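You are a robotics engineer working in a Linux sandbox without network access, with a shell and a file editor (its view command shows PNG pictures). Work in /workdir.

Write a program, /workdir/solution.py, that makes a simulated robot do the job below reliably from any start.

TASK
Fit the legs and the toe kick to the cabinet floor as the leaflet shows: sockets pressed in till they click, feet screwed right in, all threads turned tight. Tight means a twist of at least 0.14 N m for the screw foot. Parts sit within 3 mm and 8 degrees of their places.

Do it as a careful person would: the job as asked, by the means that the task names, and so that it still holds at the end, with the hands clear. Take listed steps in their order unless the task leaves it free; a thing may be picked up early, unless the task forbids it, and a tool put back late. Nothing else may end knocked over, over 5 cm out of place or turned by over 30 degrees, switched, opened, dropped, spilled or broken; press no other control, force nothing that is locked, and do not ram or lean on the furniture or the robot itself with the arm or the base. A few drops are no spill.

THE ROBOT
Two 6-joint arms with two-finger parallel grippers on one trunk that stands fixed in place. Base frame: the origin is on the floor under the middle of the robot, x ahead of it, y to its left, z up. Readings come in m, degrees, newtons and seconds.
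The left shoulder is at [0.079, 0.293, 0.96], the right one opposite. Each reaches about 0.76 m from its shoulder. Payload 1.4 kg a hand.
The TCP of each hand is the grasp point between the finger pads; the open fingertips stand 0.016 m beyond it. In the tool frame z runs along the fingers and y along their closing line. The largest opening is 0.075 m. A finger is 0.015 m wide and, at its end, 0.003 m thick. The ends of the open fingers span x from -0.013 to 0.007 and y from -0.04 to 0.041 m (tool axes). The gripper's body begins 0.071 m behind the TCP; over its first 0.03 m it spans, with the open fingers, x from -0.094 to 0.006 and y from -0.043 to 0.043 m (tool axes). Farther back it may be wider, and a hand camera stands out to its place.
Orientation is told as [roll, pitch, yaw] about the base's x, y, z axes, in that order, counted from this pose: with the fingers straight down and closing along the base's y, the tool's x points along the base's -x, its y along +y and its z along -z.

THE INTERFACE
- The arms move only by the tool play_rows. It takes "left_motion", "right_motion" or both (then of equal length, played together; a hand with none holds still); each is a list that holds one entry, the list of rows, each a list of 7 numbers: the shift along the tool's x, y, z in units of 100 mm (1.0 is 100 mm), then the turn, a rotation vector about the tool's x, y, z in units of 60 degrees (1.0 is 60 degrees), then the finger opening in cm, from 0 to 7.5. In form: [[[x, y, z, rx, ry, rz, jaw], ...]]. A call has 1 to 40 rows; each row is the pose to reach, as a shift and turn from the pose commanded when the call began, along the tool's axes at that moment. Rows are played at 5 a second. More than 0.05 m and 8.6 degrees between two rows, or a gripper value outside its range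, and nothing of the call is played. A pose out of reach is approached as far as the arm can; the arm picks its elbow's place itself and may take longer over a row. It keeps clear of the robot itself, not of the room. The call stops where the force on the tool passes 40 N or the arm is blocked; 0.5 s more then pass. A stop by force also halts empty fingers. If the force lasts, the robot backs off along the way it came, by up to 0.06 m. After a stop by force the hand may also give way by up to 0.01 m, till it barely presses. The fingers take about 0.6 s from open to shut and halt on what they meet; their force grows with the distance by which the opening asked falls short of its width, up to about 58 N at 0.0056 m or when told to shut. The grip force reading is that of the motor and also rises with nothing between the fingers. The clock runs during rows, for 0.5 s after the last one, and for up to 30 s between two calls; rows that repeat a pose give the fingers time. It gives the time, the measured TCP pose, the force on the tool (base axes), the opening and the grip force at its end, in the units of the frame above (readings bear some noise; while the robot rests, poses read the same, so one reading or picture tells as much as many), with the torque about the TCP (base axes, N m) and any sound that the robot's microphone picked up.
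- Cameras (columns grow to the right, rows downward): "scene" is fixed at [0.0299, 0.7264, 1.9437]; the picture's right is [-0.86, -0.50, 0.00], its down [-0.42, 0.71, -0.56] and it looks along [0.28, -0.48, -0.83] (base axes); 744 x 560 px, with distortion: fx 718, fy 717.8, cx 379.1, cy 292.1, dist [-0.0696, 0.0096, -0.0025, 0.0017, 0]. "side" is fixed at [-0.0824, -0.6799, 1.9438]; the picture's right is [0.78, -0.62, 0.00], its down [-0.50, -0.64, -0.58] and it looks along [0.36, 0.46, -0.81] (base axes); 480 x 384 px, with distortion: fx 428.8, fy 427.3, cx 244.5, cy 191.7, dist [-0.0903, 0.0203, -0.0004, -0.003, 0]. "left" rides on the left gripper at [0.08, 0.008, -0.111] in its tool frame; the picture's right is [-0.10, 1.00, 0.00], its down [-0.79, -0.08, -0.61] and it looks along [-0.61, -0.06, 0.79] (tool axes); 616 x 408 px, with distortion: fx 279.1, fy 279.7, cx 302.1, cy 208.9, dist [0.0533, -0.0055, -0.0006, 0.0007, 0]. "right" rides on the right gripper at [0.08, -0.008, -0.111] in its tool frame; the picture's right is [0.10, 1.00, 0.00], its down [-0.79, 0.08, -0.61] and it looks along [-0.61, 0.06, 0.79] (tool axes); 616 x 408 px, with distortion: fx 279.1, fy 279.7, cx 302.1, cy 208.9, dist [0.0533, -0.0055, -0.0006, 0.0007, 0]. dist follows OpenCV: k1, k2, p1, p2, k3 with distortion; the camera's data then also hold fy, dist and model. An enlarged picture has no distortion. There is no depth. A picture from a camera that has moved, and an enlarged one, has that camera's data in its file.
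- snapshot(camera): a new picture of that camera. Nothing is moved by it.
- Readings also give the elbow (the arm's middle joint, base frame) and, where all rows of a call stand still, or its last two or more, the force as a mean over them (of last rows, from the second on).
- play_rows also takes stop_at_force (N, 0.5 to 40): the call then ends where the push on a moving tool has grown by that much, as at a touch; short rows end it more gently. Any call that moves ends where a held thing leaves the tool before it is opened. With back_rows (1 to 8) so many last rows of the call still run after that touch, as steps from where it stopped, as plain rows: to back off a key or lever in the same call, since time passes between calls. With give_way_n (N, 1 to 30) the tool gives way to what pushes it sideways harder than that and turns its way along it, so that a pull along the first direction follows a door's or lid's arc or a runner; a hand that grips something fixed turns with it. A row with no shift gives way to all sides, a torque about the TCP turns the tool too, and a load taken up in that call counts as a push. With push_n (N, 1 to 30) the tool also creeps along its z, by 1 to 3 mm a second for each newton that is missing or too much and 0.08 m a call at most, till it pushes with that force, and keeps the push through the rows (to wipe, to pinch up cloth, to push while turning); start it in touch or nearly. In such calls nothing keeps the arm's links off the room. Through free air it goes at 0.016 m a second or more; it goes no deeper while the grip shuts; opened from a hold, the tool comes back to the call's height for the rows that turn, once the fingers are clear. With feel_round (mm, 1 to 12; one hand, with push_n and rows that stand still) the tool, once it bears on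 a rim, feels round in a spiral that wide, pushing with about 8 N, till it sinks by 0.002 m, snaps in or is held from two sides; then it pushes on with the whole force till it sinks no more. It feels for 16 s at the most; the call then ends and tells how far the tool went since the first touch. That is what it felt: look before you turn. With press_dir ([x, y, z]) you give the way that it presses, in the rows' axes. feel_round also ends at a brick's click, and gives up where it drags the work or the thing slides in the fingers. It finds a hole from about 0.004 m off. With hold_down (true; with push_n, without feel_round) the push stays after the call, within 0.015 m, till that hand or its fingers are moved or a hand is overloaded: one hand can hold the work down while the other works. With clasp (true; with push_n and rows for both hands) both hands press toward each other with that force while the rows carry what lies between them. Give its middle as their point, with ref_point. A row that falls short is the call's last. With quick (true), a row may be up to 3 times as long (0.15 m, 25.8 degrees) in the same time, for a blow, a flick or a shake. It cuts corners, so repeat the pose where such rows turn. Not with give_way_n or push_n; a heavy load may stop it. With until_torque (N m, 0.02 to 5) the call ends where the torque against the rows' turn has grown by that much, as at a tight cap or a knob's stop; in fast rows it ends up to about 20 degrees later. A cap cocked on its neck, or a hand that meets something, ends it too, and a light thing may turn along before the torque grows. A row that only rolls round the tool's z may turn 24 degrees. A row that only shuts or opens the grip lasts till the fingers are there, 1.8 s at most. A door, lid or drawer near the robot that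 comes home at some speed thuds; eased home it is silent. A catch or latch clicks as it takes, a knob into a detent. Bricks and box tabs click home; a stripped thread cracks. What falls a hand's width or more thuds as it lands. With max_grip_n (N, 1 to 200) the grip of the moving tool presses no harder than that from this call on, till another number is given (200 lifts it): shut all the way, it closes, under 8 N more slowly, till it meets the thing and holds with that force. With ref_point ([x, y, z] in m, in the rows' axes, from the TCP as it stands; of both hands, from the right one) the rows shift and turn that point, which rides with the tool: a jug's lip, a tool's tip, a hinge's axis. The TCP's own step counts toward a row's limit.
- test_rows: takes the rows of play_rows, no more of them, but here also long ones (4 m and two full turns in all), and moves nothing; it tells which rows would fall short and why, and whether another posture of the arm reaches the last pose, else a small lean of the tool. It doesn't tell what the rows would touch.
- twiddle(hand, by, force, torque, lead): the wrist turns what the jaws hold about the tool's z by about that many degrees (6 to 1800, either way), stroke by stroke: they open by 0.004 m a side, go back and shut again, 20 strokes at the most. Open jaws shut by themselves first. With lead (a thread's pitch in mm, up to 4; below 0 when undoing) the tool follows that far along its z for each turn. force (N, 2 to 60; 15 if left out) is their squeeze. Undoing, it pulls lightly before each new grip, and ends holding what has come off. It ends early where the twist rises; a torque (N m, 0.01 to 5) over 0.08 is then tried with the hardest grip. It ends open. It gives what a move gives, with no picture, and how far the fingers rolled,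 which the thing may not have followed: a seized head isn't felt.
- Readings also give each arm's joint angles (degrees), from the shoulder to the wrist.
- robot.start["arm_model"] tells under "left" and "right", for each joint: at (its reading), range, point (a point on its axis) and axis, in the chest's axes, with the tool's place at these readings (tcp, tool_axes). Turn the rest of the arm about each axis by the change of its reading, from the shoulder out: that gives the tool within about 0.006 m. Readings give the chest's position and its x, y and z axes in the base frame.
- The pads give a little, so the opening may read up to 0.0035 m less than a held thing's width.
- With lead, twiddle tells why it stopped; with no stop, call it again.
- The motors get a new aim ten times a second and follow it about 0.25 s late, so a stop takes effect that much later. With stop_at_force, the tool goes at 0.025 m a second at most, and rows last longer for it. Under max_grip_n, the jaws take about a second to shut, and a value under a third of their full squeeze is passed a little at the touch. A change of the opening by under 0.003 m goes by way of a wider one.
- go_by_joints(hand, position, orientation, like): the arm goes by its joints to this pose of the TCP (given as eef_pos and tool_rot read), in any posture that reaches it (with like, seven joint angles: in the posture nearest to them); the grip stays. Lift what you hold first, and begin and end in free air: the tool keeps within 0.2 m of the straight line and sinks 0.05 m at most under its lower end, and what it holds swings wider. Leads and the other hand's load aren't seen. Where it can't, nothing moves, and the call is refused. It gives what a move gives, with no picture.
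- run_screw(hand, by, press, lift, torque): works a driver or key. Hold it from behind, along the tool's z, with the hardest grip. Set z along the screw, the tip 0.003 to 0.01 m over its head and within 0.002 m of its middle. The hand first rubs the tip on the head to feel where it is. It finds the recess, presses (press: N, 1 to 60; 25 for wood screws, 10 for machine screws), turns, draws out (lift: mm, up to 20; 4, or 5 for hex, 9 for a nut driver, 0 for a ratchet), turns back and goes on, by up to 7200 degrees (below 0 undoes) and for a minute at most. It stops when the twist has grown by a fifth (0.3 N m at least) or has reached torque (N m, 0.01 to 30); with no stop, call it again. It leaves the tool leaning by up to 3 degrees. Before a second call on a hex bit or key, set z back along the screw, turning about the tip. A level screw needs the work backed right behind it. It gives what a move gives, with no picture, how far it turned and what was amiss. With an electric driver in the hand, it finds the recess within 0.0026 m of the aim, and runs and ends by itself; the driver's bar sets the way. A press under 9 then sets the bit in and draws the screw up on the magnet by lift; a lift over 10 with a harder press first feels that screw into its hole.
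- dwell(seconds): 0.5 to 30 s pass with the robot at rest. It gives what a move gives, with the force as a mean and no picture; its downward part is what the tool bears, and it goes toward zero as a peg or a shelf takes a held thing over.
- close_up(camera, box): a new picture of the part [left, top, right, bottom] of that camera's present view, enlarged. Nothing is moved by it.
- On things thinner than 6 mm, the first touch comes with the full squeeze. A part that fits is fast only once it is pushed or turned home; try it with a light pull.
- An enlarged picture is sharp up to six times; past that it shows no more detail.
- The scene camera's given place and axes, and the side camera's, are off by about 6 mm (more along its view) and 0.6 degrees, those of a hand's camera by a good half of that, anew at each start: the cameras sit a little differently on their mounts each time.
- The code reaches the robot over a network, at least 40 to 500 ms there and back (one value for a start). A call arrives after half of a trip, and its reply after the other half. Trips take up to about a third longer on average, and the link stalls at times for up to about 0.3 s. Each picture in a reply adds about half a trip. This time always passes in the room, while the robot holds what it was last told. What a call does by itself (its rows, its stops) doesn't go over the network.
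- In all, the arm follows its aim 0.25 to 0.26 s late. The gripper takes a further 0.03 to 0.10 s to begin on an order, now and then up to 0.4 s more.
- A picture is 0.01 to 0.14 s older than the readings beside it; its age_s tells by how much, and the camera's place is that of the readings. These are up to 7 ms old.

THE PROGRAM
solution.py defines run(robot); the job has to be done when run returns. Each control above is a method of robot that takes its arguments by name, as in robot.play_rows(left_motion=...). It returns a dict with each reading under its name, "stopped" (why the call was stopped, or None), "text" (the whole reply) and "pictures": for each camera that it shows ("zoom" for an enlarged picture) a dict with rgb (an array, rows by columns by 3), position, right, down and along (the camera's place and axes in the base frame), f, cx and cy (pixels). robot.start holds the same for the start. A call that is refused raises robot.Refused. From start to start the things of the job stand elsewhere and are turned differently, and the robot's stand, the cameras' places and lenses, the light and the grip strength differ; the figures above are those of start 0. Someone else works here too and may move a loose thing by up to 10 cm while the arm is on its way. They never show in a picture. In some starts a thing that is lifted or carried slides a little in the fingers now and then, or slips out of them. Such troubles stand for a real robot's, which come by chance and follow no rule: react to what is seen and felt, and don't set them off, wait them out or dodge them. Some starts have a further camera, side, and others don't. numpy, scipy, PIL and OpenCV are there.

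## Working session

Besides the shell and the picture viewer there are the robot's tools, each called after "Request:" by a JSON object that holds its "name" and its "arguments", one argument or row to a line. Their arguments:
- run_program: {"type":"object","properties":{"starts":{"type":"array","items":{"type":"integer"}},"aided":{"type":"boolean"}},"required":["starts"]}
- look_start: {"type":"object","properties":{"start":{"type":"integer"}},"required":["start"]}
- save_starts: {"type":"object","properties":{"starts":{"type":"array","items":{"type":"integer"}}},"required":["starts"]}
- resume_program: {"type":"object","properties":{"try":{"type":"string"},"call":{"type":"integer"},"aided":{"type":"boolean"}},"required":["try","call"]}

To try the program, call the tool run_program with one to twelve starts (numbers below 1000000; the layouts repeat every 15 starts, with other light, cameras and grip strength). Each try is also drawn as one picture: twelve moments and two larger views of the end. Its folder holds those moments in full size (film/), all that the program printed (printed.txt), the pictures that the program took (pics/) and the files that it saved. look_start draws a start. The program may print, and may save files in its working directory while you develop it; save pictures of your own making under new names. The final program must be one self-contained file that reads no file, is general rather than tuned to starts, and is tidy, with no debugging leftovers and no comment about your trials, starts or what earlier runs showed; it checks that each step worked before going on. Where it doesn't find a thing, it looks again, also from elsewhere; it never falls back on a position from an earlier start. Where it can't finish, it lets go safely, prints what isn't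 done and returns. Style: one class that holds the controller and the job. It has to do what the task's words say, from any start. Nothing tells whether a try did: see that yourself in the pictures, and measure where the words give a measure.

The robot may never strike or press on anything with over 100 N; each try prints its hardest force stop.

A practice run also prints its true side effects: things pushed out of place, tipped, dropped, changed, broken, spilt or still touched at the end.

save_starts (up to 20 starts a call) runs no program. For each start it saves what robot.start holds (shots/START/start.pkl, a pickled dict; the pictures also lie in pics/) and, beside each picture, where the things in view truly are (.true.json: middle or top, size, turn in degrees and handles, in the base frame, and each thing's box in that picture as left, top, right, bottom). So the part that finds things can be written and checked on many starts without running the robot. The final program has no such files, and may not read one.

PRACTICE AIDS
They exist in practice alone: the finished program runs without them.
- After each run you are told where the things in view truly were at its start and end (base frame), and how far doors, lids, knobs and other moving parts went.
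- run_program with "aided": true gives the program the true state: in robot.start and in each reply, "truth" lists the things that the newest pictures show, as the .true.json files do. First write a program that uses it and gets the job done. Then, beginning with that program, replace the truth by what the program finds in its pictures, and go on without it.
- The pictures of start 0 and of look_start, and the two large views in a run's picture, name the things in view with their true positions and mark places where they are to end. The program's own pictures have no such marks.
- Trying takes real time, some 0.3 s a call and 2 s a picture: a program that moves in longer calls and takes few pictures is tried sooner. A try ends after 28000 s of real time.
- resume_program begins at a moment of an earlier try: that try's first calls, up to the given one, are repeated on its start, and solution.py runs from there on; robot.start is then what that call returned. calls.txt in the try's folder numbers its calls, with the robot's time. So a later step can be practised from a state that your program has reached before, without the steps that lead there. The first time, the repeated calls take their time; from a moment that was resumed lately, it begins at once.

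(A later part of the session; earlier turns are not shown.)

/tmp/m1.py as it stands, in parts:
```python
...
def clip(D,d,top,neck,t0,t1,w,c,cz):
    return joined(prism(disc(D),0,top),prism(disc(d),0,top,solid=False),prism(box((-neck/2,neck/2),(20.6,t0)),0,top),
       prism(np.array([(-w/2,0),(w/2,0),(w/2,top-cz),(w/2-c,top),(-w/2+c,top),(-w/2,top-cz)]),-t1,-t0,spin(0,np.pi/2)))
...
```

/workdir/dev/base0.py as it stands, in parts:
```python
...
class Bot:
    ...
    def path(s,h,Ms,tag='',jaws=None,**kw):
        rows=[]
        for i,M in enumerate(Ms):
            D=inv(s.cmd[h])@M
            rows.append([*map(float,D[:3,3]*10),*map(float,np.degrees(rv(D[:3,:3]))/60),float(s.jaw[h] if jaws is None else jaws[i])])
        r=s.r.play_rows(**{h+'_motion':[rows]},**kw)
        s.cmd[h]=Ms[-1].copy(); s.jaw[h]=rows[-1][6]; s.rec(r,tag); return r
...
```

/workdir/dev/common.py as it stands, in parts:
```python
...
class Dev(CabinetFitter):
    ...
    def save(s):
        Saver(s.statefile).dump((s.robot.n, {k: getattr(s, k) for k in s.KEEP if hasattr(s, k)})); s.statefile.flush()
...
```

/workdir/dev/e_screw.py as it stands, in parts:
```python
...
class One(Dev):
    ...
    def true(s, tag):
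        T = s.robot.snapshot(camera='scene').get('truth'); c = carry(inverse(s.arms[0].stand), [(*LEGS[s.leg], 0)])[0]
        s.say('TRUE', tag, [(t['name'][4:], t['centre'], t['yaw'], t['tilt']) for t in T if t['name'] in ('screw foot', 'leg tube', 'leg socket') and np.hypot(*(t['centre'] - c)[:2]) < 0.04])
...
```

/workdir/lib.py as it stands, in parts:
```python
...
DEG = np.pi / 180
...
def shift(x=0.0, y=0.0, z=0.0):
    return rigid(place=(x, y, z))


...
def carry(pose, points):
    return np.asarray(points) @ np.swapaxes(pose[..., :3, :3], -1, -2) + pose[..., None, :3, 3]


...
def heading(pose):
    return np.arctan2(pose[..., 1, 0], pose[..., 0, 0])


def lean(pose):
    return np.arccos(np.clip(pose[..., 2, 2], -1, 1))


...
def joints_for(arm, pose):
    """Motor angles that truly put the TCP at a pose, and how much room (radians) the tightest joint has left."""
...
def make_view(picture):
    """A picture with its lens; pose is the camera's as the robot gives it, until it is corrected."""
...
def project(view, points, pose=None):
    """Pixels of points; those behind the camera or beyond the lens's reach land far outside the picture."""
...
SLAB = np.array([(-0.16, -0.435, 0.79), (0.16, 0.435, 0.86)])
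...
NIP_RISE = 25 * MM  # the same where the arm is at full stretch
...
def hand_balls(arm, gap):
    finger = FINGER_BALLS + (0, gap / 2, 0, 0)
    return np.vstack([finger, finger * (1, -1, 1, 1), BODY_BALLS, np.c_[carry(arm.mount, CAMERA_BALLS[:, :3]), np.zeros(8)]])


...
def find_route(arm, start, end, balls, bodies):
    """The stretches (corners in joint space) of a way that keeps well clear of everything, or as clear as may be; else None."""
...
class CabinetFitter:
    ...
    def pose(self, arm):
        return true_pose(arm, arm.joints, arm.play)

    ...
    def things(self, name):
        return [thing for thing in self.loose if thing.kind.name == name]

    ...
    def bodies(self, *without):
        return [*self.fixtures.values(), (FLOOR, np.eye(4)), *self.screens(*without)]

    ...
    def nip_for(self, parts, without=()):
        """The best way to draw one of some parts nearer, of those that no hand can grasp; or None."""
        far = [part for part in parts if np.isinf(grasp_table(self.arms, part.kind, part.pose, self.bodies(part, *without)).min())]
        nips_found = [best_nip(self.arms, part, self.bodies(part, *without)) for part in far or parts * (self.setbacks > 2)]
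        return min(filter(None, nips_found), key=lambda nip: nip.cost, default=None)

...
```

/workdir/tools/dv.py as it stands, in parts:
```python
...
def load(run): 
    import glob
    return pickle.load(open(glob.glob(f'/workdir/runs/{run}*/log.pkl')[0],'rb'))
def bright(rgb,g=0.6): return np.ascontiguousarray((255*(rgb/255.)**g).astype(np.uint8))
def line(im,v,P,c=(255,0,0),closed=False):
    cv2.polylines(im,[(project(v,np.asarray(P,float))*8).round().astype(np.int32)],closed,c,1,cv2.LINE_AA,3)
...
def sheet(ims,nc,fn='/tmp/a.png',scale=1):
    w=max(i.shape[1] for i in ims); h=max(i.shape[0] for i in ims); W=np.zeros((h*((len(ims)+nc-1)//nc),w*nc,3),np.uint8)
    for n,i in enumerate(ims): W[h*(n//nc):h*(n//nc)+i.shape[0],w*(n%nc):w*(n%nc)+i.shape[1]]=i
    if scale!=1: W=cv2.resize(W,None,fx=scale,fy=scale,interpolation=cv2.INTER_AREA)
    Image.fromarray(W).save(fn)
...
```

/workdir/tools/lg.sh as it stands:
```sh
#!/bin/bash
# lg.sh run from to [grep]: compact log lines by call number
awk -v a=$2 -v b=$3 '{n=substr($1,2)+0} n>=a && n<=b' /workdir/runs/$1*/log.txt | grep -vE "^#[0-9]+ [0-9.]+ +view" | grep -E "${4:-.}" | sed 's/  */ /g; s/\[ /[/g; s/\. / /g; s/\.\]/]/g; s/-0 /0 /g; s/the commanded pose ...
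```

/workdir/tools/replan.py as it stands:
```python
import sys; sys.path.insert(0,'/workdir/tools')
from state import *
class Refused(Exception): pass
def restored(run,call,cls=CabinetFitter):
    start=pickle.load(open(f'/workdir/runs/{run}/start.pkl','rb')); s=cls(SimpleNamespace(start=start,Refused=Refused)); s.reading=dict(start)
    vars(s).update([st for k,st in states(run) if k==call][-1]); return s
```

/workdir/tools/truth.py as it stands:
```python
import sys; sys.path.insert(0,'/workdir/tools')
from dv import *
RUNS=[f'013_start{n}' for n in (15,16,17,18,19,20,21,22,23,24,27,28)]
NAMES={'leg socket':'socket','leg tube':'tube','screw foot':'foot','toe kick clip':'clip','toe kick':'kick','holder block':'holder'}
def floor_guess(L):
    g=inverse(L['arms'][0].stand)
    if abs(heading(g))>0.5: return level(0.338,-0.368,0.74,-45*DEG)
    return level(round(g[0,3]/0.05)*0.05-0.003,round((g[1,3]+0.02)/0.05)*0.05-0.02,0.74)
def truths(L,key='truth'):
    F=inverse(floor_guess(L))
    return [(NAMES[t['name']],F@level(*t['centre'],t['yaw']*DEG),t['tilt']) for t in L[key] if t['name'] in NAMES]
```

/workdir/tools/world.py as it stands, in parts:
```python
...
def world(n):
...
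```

```bash
cd /workdir && export OMP_NUM_THREADS=1 OPENBLAS_NUM_THREADS=1; W=300 Q='s/xx//' tools/lg.sh 019_start56 306 326 | grep -v -e fit -e SURVEY; cat > /tmp/t.py <<'E'
import sys; sys.path.insert(0,'/workdir/tools')
from replan import *
s=restored('019_start56',322); arm=s.arms[1]
nip=s.nip_for(s.things('clip')); j=joints_for(arm,shift(z=NIP_RISE)@nip.hand)[0]
r=find_route(arm,arm.aim,j,hand_balls(arm,0),s.bodies())
for st in r: print((np.array(st)/DEG).round())
print(arm.links.limits/DEG)
E
timeout 200 python3 /tmp/t.py
```

```text
#306 475.8 TROUBLE in next_step RuntimeError("the clip isn't where it was seen") ['next_step:2284', 'next_step:2191', 'advance:1728', 'make_way:1754', 'draw_nearer:2293', 'draw_nearer:1624', 'look_closely:1593']
#307 477.0 r let_go<work 1 tcp [253.5 -94.6 49.6] off [-4.3 -1.9 -6.4 -0.3 1 -0.1] F [10.8 3.3 -1.2] T [0.01 0.06 0.04] gap 0.0 42.3 q [14 73 37 36 -10 27] e [-0.01 0.3 -1.65 0.38 0 0.04]
#308 478.0 r set_gap<let_go 1 tcp [253.8 -94.3 49.8] off [-3.9 -1.6 -6.2 -0.2 0.9 -0.1] F [3.6 1.2 -0.6] T [0 0.06 -0.05] gap 18.1 0.2 q [14 73 37 36 -10 27] e [-0.03 0.4 -1.88 0.65 -0.02 -0.04]
#309 480.2 r let_go<work 8 tcp [226.7 -98.9 181.4] off [0.9 -1 -4.7 0 0.2 0 ] F [0.4 0.7 -0.6] T [-0.03 -0.02 0.01] gap 18.1 0.0 q [14 58 37 51 -10 27] e [0.14 -0.25 -0.55 0.57 0.11 0.04]
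#310 481.1 l renew_order<survey 0 tcp [-234.1 505.4 251 ] off [0 -0.4 -0.3 -0.1 0.2 0 ] F [0.2 0.7 1.2] T [-0.04 0.03 0.03] gap 52.5 0.0 q [62 -12 112 70 0 0] e [0.01 -0.09 -0.02 -0.09 0.12 0.1 ]
#311 485.3 r travel<park 18 tcp [-226.6 -466.1 251.4] off [2.1 -2.6 0 0 -0.4 0.2] F [0.3 -0.3 0.9] T [-0.01 0 -0.04] gap 18.1 0.1 q [-62 -11 112 70 0 0] e [0.16 -0.58 0.46 0.23 0.35 0.25]
#312 486.1 r renew_order<survey 0 tcp [-226.9 -465.1 251 ] off [1.7 -1.6 -0.5 0 -0.4 0.3] F [1.4 -2.6 1.1] T [-0.01 -0.03 -0.01] gap 18.1 0.0 q [-62 -12 112 70 0 0] e [0.06 -0.38 0.2 0.27 0.35 0.25]
#322 486.1 STEP 1 x clip real 1080 cpu 112
#322 486.1 GRASP nip right clip [271 -85 9] pitch 35 joints [14 76 36 33 -10 27] way [-22 -45 0]
#323 506.6 r travel<draw_nearer 33 tcp [-95.2 -649.2 464.8] off [0.7 0.3 0.1 0 -0.1 0.1] F [0.4 0.5 0.2] T [0 0.01 0.03] gap 0.0 42.5 q [-58 31 16 84 0 1] e [0 0 0 0 0 0] !! right hand out of reach, approached as far as the arm can {}
#323 506.6 TROUBLE in next_step RuntimeError('the right arm was stopped: right hand out of reach, approached as far as the arm can') ['next_step:2284', 'next_step:2191', 'advance:1728', 'make_way:1754', 'draw_nearer:2293', 'draw_nearer:1623', 'travel:1206', 'follow:1177']
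#324 507.4 l renew_order<survey 0 tcp [-234.3 505.3 250.9] off [-0.2 -0.5 -0.3 -0.1 0.1 0 ] F [0.8 0.2 0.4] T [-0.01 0.08 0 ] gap 52.5 0.1 q [62 -12 112 70 0 0] e [-0.08 0.04 -0.12 -0.02 0 0.02]
#325 510.2 r travel<park 11 tcp [-225.3 -463 245.9] off [3.4 0.6 -5.6 0.1 -0.1 0.3] F [1.9 -2.5 1.2] T [0.02 -0.02 0 ] gap 0.0 42.3 q [-61 -12 113 69 0 0] e [-0.67 -0.15 -1.14 1.39 0.02 -0.46]
#326 511.1 r renew_order<survey 0 tcp [-228.4 -463.5 249.6] off [0.3 0 -1.8 0.2 0 0.2] F [1.7 -1.3 -1.5] T [-0.06 -0.01 -0.05] gap 0.0 42.3 q [-62 -12 112 70 0 0] e [0.09 -0.13 -0.33 0.27 0.13 0.19]
[[-62. -12. 112.  70.   0.   0.]
 [-62.  -2.  94.  78.   0.  -0.]
 [-62.   5.  77.  87.   0.  -0.]
 [-62.  10.  61.  87.   0.  -0.]
 [-62.  20.  36.  87.   0.  -0.]
 [-62.  29.  14.  87.   0.  -0.]]
[[-62.  29.  14.  87.   0.  -0.]
 [ 14.  75.  34.  37. -10.  27.]]
[[-148.  148.]
 [ -88.  118.]
 [   2.  175.]
 [ -88.   88.]
 [ -88.   88.]
 [-118.  118.]]
```

```bash
cd /workdir && sed -n '1,29p;52,175p' src/e_search.py
```

```text
# ---------------------------------------------------------------------------------------------------- search

BENCH_AREA = (-0.2, 0.39, -0.53, 0.58)
TILE = np.array(list(itertools.product((-0.23, 0.38), (-0.24, 0.24), (0.03,))))  # a third of the bench
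LOOKOUTS = ((0.25, 0.1), (0.2, 0.36), (-0.08, 0.35), (0.0, 0.0), (0.25, -0.1), (0.2, -0.36), (-0.08, -0.35))
FOUND, HINT, LIKELY, SURE, CERTAIN = 0.45, 0.55, 0.6, 0.7, 0.76  # scores of fits


def resting(kind, tilt):
    """The pose of a thing that rests at this tilt (degrees) on the plane z = 0, with its middle over the origin."""
    pose = spin(1, tilt * DEG) @ shift(z=-kind.middle)
    return shift(z=-carry(pose, kind.shape.corners)[:, 2].min()) @ pose


def middle_of(thing):
    return carry(thing.pose, [(0, 0, thing.kind.middle)])[0]


def ground_height(places, grounds):
    """Height of the bench, or of the floor or holder that lies at these places."""
    heights = np.zeros(len(places))
    for shape, pose in grounds:
        local, low, high = carry(inverse(pose), places)[:, :2], shape.corners.min(0), shape.corners.max(0)
        heights[((local > low[:2]) & (local < high[:2])).all(1)] = high[2]
    return heights


    """A view shrunk to about scale pixels a metre at a place, with its colours and edges of eight directions marked."""
    share = min(1.0, scale * np.linalg.norm(place - view.pose[:3, 3]) / view.focal[0])
    rgb = cv2.resize(view.rgb, None, fx=share, fy=share, interpolation=cv2.INTER_AREA)
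    small = SimpleNamespace(**{**vars(view), "rgb": rgb, "focal": view.focal * share, "blurs": {},
                               "centre": (view.centre + 0.5) * share - 0.5, "size": np.array(rgb.shape[1::-1])})
    slopes = [cv2.Sobel(smoothed(small, 0), cv2.CV_32F, *order, scale=0.25) for order in ((1, 0), (0, 1))]
    change = [np.linalg.norm(slopes[0] * float(np.cos(angle)) + slopes[1] * float(np.sin(angle)), axis=2)
              for angle in np.arange(8) * np.pi / 8]
    small.edges = np.stack([cv2.dilate((change[n] / (change[n] + 1.2 * change[n - 4] + 0.06)) ** 2, np.ones((3, 3), np.uint8))
                            for n in range(8)])
    red, green, blue = np.moveaxis(cv2.blur(rgb, (3, 3)) + np.float32(6), 2, 0)
    white = max(np.percentile(green, 97), 170)
    small.colours = {"grey": (red < 1.35 * blue) & (green < 0.8 * white), "orange": red > 1.5 * green, None: red > 0}
    return small


@lru_cache(4000)
def outline(name, direction):
    """Some edge points and tangents of a kind of thing as seen from a direction, and points on its face."""
    kind = KINDS[name]
    eye, points = np.array(direction, float), kind.shape.edges[:, :3]
    first, second = (kind.shape.edges[:, n:n + 3] @ eye > 0 for n in (6, 9))
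    rows = np.nonzero(np.where(kind.shape.edges[:, 12] > 0, first | second, first != second))[0]
    rows = rows[~hidden(points[rows] + unit(eye) * 0.5 * MM, eye, kind.shape.solids)]
    rows = rows[np.linspace(0, len(rows) - 1, min(len(rows), 80)).astype(int)]
    return points[rows], kind.shape.edges[rows, 3:6], 0.85 * points[rows[::6]] + (0, 0, 0.15 * kind.middle)


def rough_matches(small, kind, pose, places):
    """How well a thing, turned as in pose, would match the edges and colours of a coarse view at each place."""
    near = rigid(place=places.mean(0)) @ pose
    points, tangents, face = outline(kind.name, tuple(np.rint(4 * unit(carry(inverse(near), [small.pose[:3, 3]])[0]))))
    along = project(small, carry(near, points + MM * tangents)) - project(small, carry(near, points))
    bins = np.rint(np.arctan2(along[:, 0], -along[:, 1]) / (np.pi / 8)).astype(int) % 8
    pixels = project(small, carry(pose, np.vstack([points, face])) + places[:, None])
    columns, rows = np.moveaxis(np.clip(np.rint(pixels), 0, small.size - 1).astype(int), -1, 0)
    edges = small.edges[bins, rows[:, :len(points)], columns[:, :len(points)]]
    colour = small.colours[kind.colour][rows[:, len(points):], columns[:, len(points):]].mean(1)
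    return np.where(in_picture(small, pixels[:, :len(points)]), edges, 0.2).mean(1) * np.minimum(0.5 + colour, 1)


def search_places(small, kind, area, grounds, step):
    """Places in an area at which a coarse view shows the kind's colour, in groups of near ones."""
    places = np.mgrid[area[0]:area[1]:step, area[2]:area[3]:step, 0:1].reshape(3, -1).T
    places[:, 2] = ground_height(places, grounds)
    places = np.vstack([places, *(carry(pose, POCKETS) for shape, pose in grounds if shape is HOLDER)])
    pixels = project(small, places + UP * kind.middle)
    keep = in_picture(small, pixels) & (places[:, :2] > area[::2]).all(1) & (places[:, :2] < area[1::2]).all(1)
    colour = ndimage.uniform_filter(small.colours[kind.colour].astype(np.float32), 25)
    places = places[keep][colour[tuple(pixels[keep, ::-1].astype(int).T)] > (0.2 if kind.colour == "orange" else 0.55)]
    for screen, pose in small.screens:
        places = places[~hidden(places + UP * kind.middle, small.pose[:3, 3], screen.solids, pose)]
    cells = np.floor((places[:, :2] - area[::2]) / (18 * step)) @ (1, 100)
    return [places[cells == cell] for cell in np.unique(cells)]


def shows_enough(fit, kind, share=1.0):
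    return fit.count > 0.11 * share * min(len(kind.shape.edges), 600)


def search_view(view, kind, tilts, area, grounds, known, count):
    """The best fits of a kind of thing, resting at one of these tilts, in an area of a view; not on known things."""
    step = 7 * MM if kind.large else 3.5 * MM
    centre = on_plane(view.pose, np.array([UP]), 0.0)[0]
    small = coarse_view(view, np.r_[np.clip(centre[:2], area[::2], area[1::2]), 0], 2.2 / step)
    rough = []
    for places in search_places(small, kind, area, grounds, step):
        places = places[~overlaps(kind, places + UP * kind.middle, known)]
        for tilt in tilts if len(places) else ():
            span = 360 if tilt % 180 else 360 / kind.turns if kind.turns else 1
            yaws = np.arange(-30, 31, 3) if kind.large and kind.turns == 1 else np.arange(0, span, 6 if kind.large else 15)
            for yaw in yaws:
                pose = spin(2, yaw * DEG) @ resting(kind, tilt)
                marks = rough_matches(small, kind, pose, places)
                rough += [(marks[n], places[n], pose) for n in np.argsort(-marks)[:6] if marks[n] > 0.32]
    rough.sort(key=lambda entry: -entry[0])
    screens, tried, fits = [(thing.kind.shape, thing.pose) for thing in known], [], []
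    for _, place, pose in rough[:1500]:
        rivals = [other for other_place, other in tried if np.linalg.norm((other_place - place) * (1, 1, 9)) < 7 * step]
        if len(rivals) < 2 and all(np.abs(other[:3, 2] - pose[:3, 2]).max() > 0.5 for other in rivals):
            tried.append((place, pose))
            spread = resting_spread(pose, step * 0.7, 2 * MM, (2 if kind.large else 6) * DEG, 20 * DEG * (kind.name == "tube"))
            fit = fit_shape([view], kind.shape, rigid(place=place) @ pose, spread, screens, 2)
            if fit and shows_enough(fit, kind):
                fit.kind, corners = kind, carry(fit.pose, kind.shape.corners)
                fits += [fit] * int(pose[2, 2] > 0.9 or (corners[:, 2] - ground_height(corners, grounds)).min() > -8 * MM)
        if len(tried) >= count:
            break
    return sorted(fits, key=lambda fit: -fit.merit)


def search_views(views, kind, area, screens=()):
    """The best fit of a large, level thing in an area of the bench, by all views together; or None."""
    spread = resting_spread(np.eye(4), 3 * MM, 0.3 * MM, 0.7 * DEG, 0, 0.1 * DEG)
    fits = [fit_shape(views, kind.shape, level(*fit.pose[:2, 3], 0, heading(fit.pose)), spread, screens)
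            for view in views for fit in search_view(view, kind, (0,), area, [], [], 4)]
    return best_of(fits)


def overlaps(kind, middles, things):
    """Which middles of a kind of thing lie too near one of these things for both to be there."""
    if kind.name == "holder":
        return np.array([any(thing.kind is kind and np.linalg.norm(middle_of(thing) - middle) < 0.15 for thing in things)
                         for middle in middles], bool)
    return distances(middles, [(thing.kind.shape, thing.pose) for thing in things if thing.kind.name != "holder"]) < 12 * MM


def distances(points, bodies, reach=30 * MM):
    """How far each point is from the nearest of some bodies (pairs of a shape and its pose), up to reach."""
    flat = points.reshape(-1, 3)
    nearest = np.full(len(flat), reach)
    if len(flat):
        low, high = flat.min(0), flat.max(0)
        for shape, pose in bodies:
            corners = carry(pose, shape.corners)
            start, end = corners.min(0) - reach, corners.max(0) + reach
            if (start > high).any() or (end < low).any():
                continue
            near = np.nonzero(flat[:, 2] < end[2])[0]
            near = near[((flat[near] > start) & (flat[near] < end)).all(1)]
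            local = carry(inverse(pose), flat[near])
            for solid in shape.solids:
                nearest[near] = np.minimum(nearest[near], (local @ solid.planes[:, :3].T + solid.planes[:, 3]).max(1, initial=-1))
    return nearest.reshape(points.shape[:-1])
```

```bash
cd /workdir && ls shots/7 shots/7/pics shots | head -40; python3 - <<'E'
import json,glob
from PIL import Image
fs=sorted(glob.glob('/workdir/shots/7/pics/*.png')); print(fs)
a=[Image.open(f) for f in fs if 'scene' in f or 'side' in f]
W=Image.new('RGB',(sum(int(i.width*700/i.height) for i in a),700)); x=0
for i in a: j=i.resize((int(i.width*700/i.height),700),Image.LANCZOS); W.paste(j,(x,0)); x+=j.width
W.save('/tmp/a.png')
seen={}
for f in glob.glob('/workdir/shots/7/pics/*.true.json'):
    d=json.load(open(f)); 
    for t in (d if isinstance(d,list) else d.get('things',d)):
        seen[json.dumps({k:v for k,v in t.items() if k not in('box',)})[:170]]=1
print('\n'.join(sorted(seen)))
E
```

```text
shots:
0
1
10
11
12
13
14
2
3
4
5
6
7
8
9

shots/7:
pics
start.pkl

shots/7/pics:
000_left.json
000_left.png
000_left.true.json
000_right.json
000_right.png
000_right.true.json
000_scene.json
000_scene.png
000_scene.true.json
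000_side.json
000_side.png
000_side.true.json
['/workdir/shots/7/pics/000_left.png', '/workdir/shots/7/pics/000_right.png', '/workdir/shots/7/pics/000_scene.png', '/workdir/shots/7/pics/000_side.png']
{"name": "holder block", "centre": [0.138, -0.605, 0.752], "size": [0.16, 0.16, 0.024], "yaw": -135.0, "tilt": 0, "foot_top_z": [0.74, 0.764]}
{"name": "leg socket", "centre": [-0.007, -0.556, 0.758], "size": [0.054, 0.054, 0.037], "yaw": 106.0, "tilt": 0, "foot_top_z": [0.74, 0.777]}
{"name": "leg socket", "centre": [0.061, -0.481, 0.758], "size": [0.054, 0.054, 0.037], "yaw": -138.0, "tilt": 0, "foot_top_z": [0.74, 0.777]}
{"name": "leg socket", "centre": [0.42, -0.11, 0.758], "size": [0.054, 0.054, 0.037], "yaw": -81.0, "tilt": 0, "foot_top_z": [0.74, 0.777]}
{"name": "leg socket", "centre": [0.494, -0.034, 0.758], "size": [0.054, 0.054, 0.037], "yaw": -34.0, "tilt": 0, "foot_top_z": [0.74, 0.777]}
{"name": "leg tube", "centre": [0.502, -0.583, 0.785], "size": [0.034, 0.034, 0.091], "yaw": -59.0, "tilt": 0, "foot_top_z": [0.74, 0.831]}
{"name": "leg tube", "centre": [0.672, -0.255, 0.785], "size": [0.034, 0.034, 0.091], "yaw": 32.0, "tilt": 0, "foot_top_z": [0.74, 0.831]}
{"name": "leg tube", "centre": [0.685, -0.07, 0.785], "size": [0.034, 0.034, 0.091], "yaw": 36.0, "tilt": 0, "foot_top_z": [0.74, 0.831]}
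{"name": "leg tube", "centre": [0.797, -0.215, 0.785], "size": [0.034, 0.034, 0.091], "yaw": 32.0, "tilt": 0, "foot_top_z": [0.74, 0.831]}
{"name": "screw foot", "centre": [0.138, -0.541, 0.767], "size": [0.054, 0.054, 0.042], "yaw": -135.0, "tilt": 0, "foot_top_z": [0.746, 0.788]}
{"name": "screw foot", "centre": [0.209, -0.689, 0.759], "size": [0.054, 0.054, 0.042], "yaw": 85.0, "tilt": 60, "foot_top_z": [0.716, 0.803]}
{"name": "screw foot", "centre": [0.281, -0.64, 0.761], "size": [0.054, 0.054, 0.042], "yaw": -21.0, "tilt": 0, "foot_top_z": [0.74, 0.782]}
{"name": "screw foot", "centre": [0.387, -0.666, 0.761], "size": [0.054, 0.054, 0.042], "yaw": 21.0, "tilt": 0, "foot_top_z": [0.74, 0.782]}
{"name": "toe kick clip", "centre": [0.221, -0.837, 0.749], "size": [0.042, 0.058, 0.018], "yaw": 150.0, "tilt": 0, "foot_top_z": [0.74, 0.758]}
{"name": "toe kick clip", "centre": [0.387, -0.816, 0.749], "size": [0.042, 0.058, 0.018], "yaw": -46.0, "tilt": 0, "foot_top_z": [0.74, 0.758]}
{"name": "toe kick", "centre": [0.468, -0.487, 0.796], "size": [0.36, 0.024, 0.1], "yaw": -136.0, "tilt": 0, "foot_top_z": [0.746, 0.846]}
```

View /tmp/a.png

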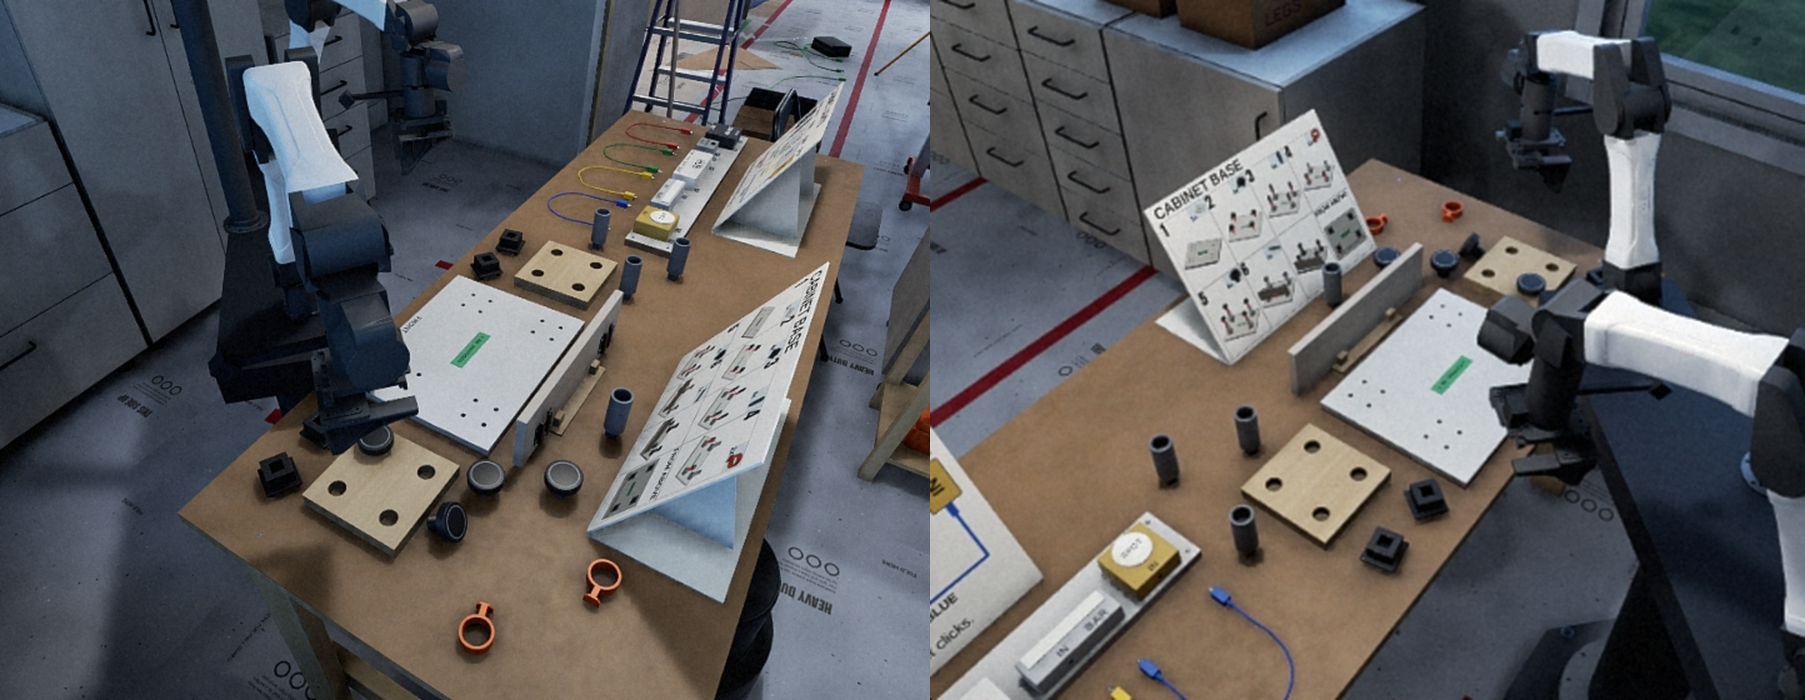

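```bash
cd /workdir && export OMP_NUM_THREADS=1 OPENBLAS_NUM_THREADS=1; ls runs | tr '\n' ' '; cat > /tmp/t.py <<'E'
import sys; sys.path.insert(0,'/workdir/tools')
from dv import *
ims=[]
for n,name in ((7,'scene'),(7,'side'),(0,'scene'),(0,'side'),(3,'scene'),(10,'side')):
    st=pickle.load(open(f'/workdir/shots/{n}/start.pkl','rb')); v=make_view(st['pictures'][name]); k=3 if name=='side' else 2
    im=cv2.resize(bright(v.rgb,0.45),None,fx=k,fy=k,interpolation=cv2.INTER_CUBIC); v.focal=v.focal*k; v.centre=(v.centre+.5)*k-.5
    C=np.array(list(itertools.product(*SLAB.T)))
    for i,a in enumerate(C):
        for b in C[i+1:]:
            if (a!=b).sum()==1: line(im,v,np.linspace(a,b,20))
    p=project(v,C); c=np.clip(project(v,np.array([[0.16,-0.43 if n==7 else 0.43*np.sign(v.pose[1,3]),0.82]]))[0].astype(int),(300,250),np.array(im.shape[1::-1])-(300,250))
    ims.append(im[c[1]-250:c[1]+250,c[0]-300:c[0]+300])
sheet(ims,3)
E
timeout 200 python3 /tmp/t.py
```

```text
002_start0 003_start8 004_start3 004_start7 004_start8 005_start3 006_start4 007_start3 007_start4 008_start10 009_start10 010_start10 010_start4 011_start10 012_start10 013_start15 013_start16 013_start17 013_start18 013_start19 013_start20 013_start21 013_start22 013_start23 013_start24 013_start27 013_start28 014_start0 014_start1 014_start2 015_start10 015_start13 015_start2 015_start4 016_start1 016_start10 016_start12 016_start2 016_start4 016_start5 016_start8 016_start9 017_start2 018_start30 018_start31 018_start32 018_start33 018_start34 018_start35 018_start36 018_start38 018_start39 018_start41 018_start42 018_start43 019_start45 019_start46 019_start48 019_start49 019_start51 019_start53 019_start54 019_start55 019_start56 019_start57 019_start58 019_start59 
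```

View /tmp/a.png

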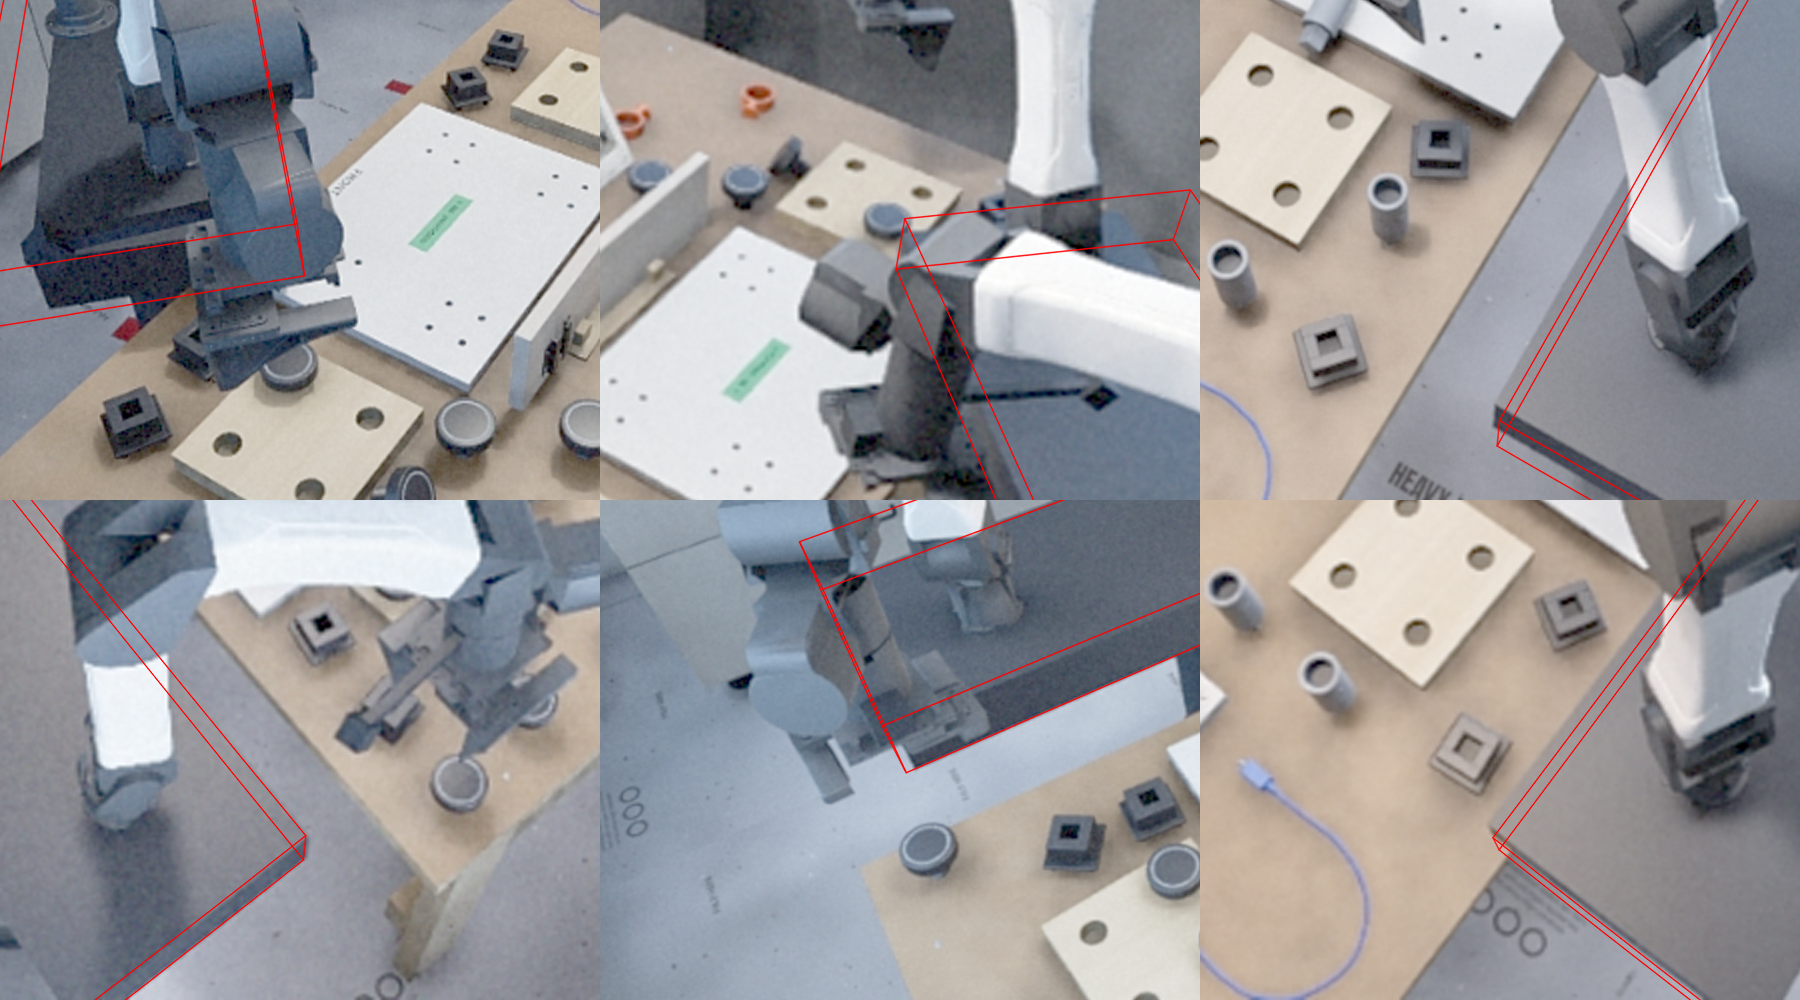

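```bash
cd /workdir && export OMP_NUM_THREADS=1 OPENBLAS_NUM_THREADS=1; cat tools/world.py; ls tools; cat > /tmp/t.py <<'E'
import sys; sys.path.insert(0,'/workdir/tools')
from world import *
F=pickle.load(open('/workdir/tools/found7.pkl','rb')) if __import__('os').path.exists('/workdir/tools/found7.pkl') else None
if F:
    for k,P in F['things']: print(k,(P[:3,3]*1000).round(),round(heading(P)/DEG),round(lean(P)/DEG))
    print(carry(F['arms'][1].stand,[(0.16,-0.435,0.79),(0.06,-0.3,0.96),(0.06,0.3,0.96)])*1000)
f,T=world(7)
for t in T: print(t.kind.name,(t.pose[:3,3]*1000).round(),round(heading(t.pose)/DEG))
E
timeout 200 python3 /tmp/t.py
```

```text
import sys,json,glob; sys.path.insert(0,'/workdir/tools')
from truth import *
CENTRES={0:(.45,-.02),1:(.40,-.07),2:(.40,-.12),3:(.40,-.02),4:(.50,-.07),5:(.40,-.07),6:(.40,.03),7:(.339,-.369),8:(.45,.08),9:(.45,-.07),10:(.35,-.02),11:(.40,-.02),12:(.50,-.12),13:(.40,-.02),14:(.45,-.02)}
def world(n):
    s=pickle.load(open(f'/workdir/shots/{n}/start.pkl','rb')); F=level(CENTRES[n][0]-0.003,CENTRES[n][1],0.74,-45*DEG*(n==7))
    f=CabinetFitter(SimpleNamespace(start=s))
    for a in f.arms: a.stand=inverse(F); a.sightings=[0]*9
    T={}
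    for fn in glob.glob(f'/workdir/shots/{n}/pics/*.true.json'):
        j=json.load(open(fn)); j=j if isinstance(j,list) else [v for v in j.values() if isinstance(v,list)][0]
        for t in j:
            if t['name'] in NAMES: T[t['name'],tuple(t['centre'])]=t
    things=[]
    for t in T.values():
        k=NAMES[t['name']]; kind=KINDS['toe kick' if k=='kick' else k]; P=inverse(F)@level(*t['centre'],t['yaw']*DEG); tilt=0
        if k=='holder': continue
        if k=='clip': P=P@spin(2,np.pi/2)@shift(x=8*MM)
        if k=='kick': P=P@spin(2,np.pi/2)@shift(x=4*MM)
        if t['tilt']>5: tilt=90 if k=='tube' else 60; P=P@spin(2,TURN)
        P[2,3]=round(t['foot_top_z'][0]-0.74,3) if not tilt else 0.018*(abs(P[1,3])<0.18 and P[0,3]<0.12)
        things.append(SimpleNamespace(kind=kind,pose=P@resting(kind,tilt),fitted=False,tilt=tilt))
    things+=[SimpleNamespace(kind=KINDS['holder'],pose=shift(0.025,y),fitted=False,tilt=0) for y in(-0.31,0.31)]
    return f,things
TURN=np.pi/2
aimz.py
cam.py
conv.py
dv.py
edit.py
fitkin.py
fitkin2.py
found0.pkl
found1.pkl
found12.pkl
found13.pkl
found2.pkl
found3.pkl
found4.pkl
found5.pkl
found6.pkl
found7.pkl
found8.pkl
found9.pkl
layouts.py
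lg.sh
mock.py
models.py
models2.py
mont.py
ortho.py
pnp.py
pnp2.py
replan.py
state.py
survey_test.py
sv.py
sv_stats.py
sv_test.py
taps.py
truth.py
world.py
toe kick [186.  18.  -2.] 0 0
holder [  27. -309.    0.] 0 0
holder [ 27. 310.   0.] 0 0
tube [270. -35.  -1.] 77 0
clip [ 353. -274.   -0.] 89 0
clip [ 251. -424.    1.] -75 0
socket [-125.  347.   -0.] 12 0
foot [ 248. -174.   -1.] 0 0
socket [-115. -276.    0.] -2 0
socket [-110. -378.   -0.] 61 0
tube [ 37. 454.  -1.] 81 0
foot [ -17. -262.    3.] 0 1
foot [ 154. -236.    1.] 0 0
tube [158. 314.  -1.] 70 0
foot [ 120. -323.   10.] 12 61
tube [219. 430.  -1.] 76 0
socket [-123.  236.    1.] 55 0
[[ -70.0485 -177.0611   50.    ]
 [-236.4074 -153.6155  220.    ]
 [-663.9838  267.3102  220.    ]]
tube [ 35. 458.   0.] 81
tube [157. 318.   0.] 77
tube [217. 435.   0.] 77
tube [269. -34.   0.] -14
clip [ 252. -420.    0.] -75
clip [ 352. -272.    0.] 89
toe kick [181.  10.   6.] -1
socket [-115. -274.    0.] -93
foot [ -18. -262.    6.] -90
socket [-124.  243.    0.] -36
foot [ 158. -298.   10.] -140
socket [-110. -375.    0.] 151
foot [ 246. -174.    0.] 66
socket [-125.  349.    0.] 11
foot [ 153. -231.    0.] 24
holder [  25. -310.    0.] 0
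holder [ 25. 310.   0.] 0
```

Request:
{"name": "look_start", "arguments": {
  "start": 37
}}

```text
time_s: 0.0
left_eef_pos: [0.2714, -0.0235, 0.9605]
left_tool_rot: [-0.4, 0.0, -0.2]
left_force: [0.2, -0.8, 1.0]
left_torque: [0.01, 0.0, 0.01]
left_finger_gap: 0.0749
left_finger_force: 0.1
left_joint angles: [51.6, 31.9, 0.0, 68.1, 79.7, 89.8, 51.4]
left_elbow: [0.159, 0.1749, 1.1839]
right_eef_pos: [0.0838, -0.5594, 1.0085]
right_tool_rot: [-0.4, 0.4, -0.1]
right_force: [0.8, 0.5, 1.1]
right_torque: [-0.03, -0.02, 0.01]
right_finger_gap: 0.0749
right_finger_force: 0.0
right_joint angles: [-75.1, -0.9, 0.0, 99.1, 81.5, 90.5, -74.9]
right_elbow: [0.0639, -0.3149, 1.224]
chest position: [-0.0, 0.0001, 0.9599]
chest axes: [[1.0, 0.0, 0.0], [0.0, 1.0, 0.0], [0.0, 0.0, 1.0]]
pictures: runs/020_start37/pics/000_scene.png, runs/020_start37/pics/000_right.png, runs/020_start37/pics/000_left.png, runs/020_start37/pics/000_side.png
```

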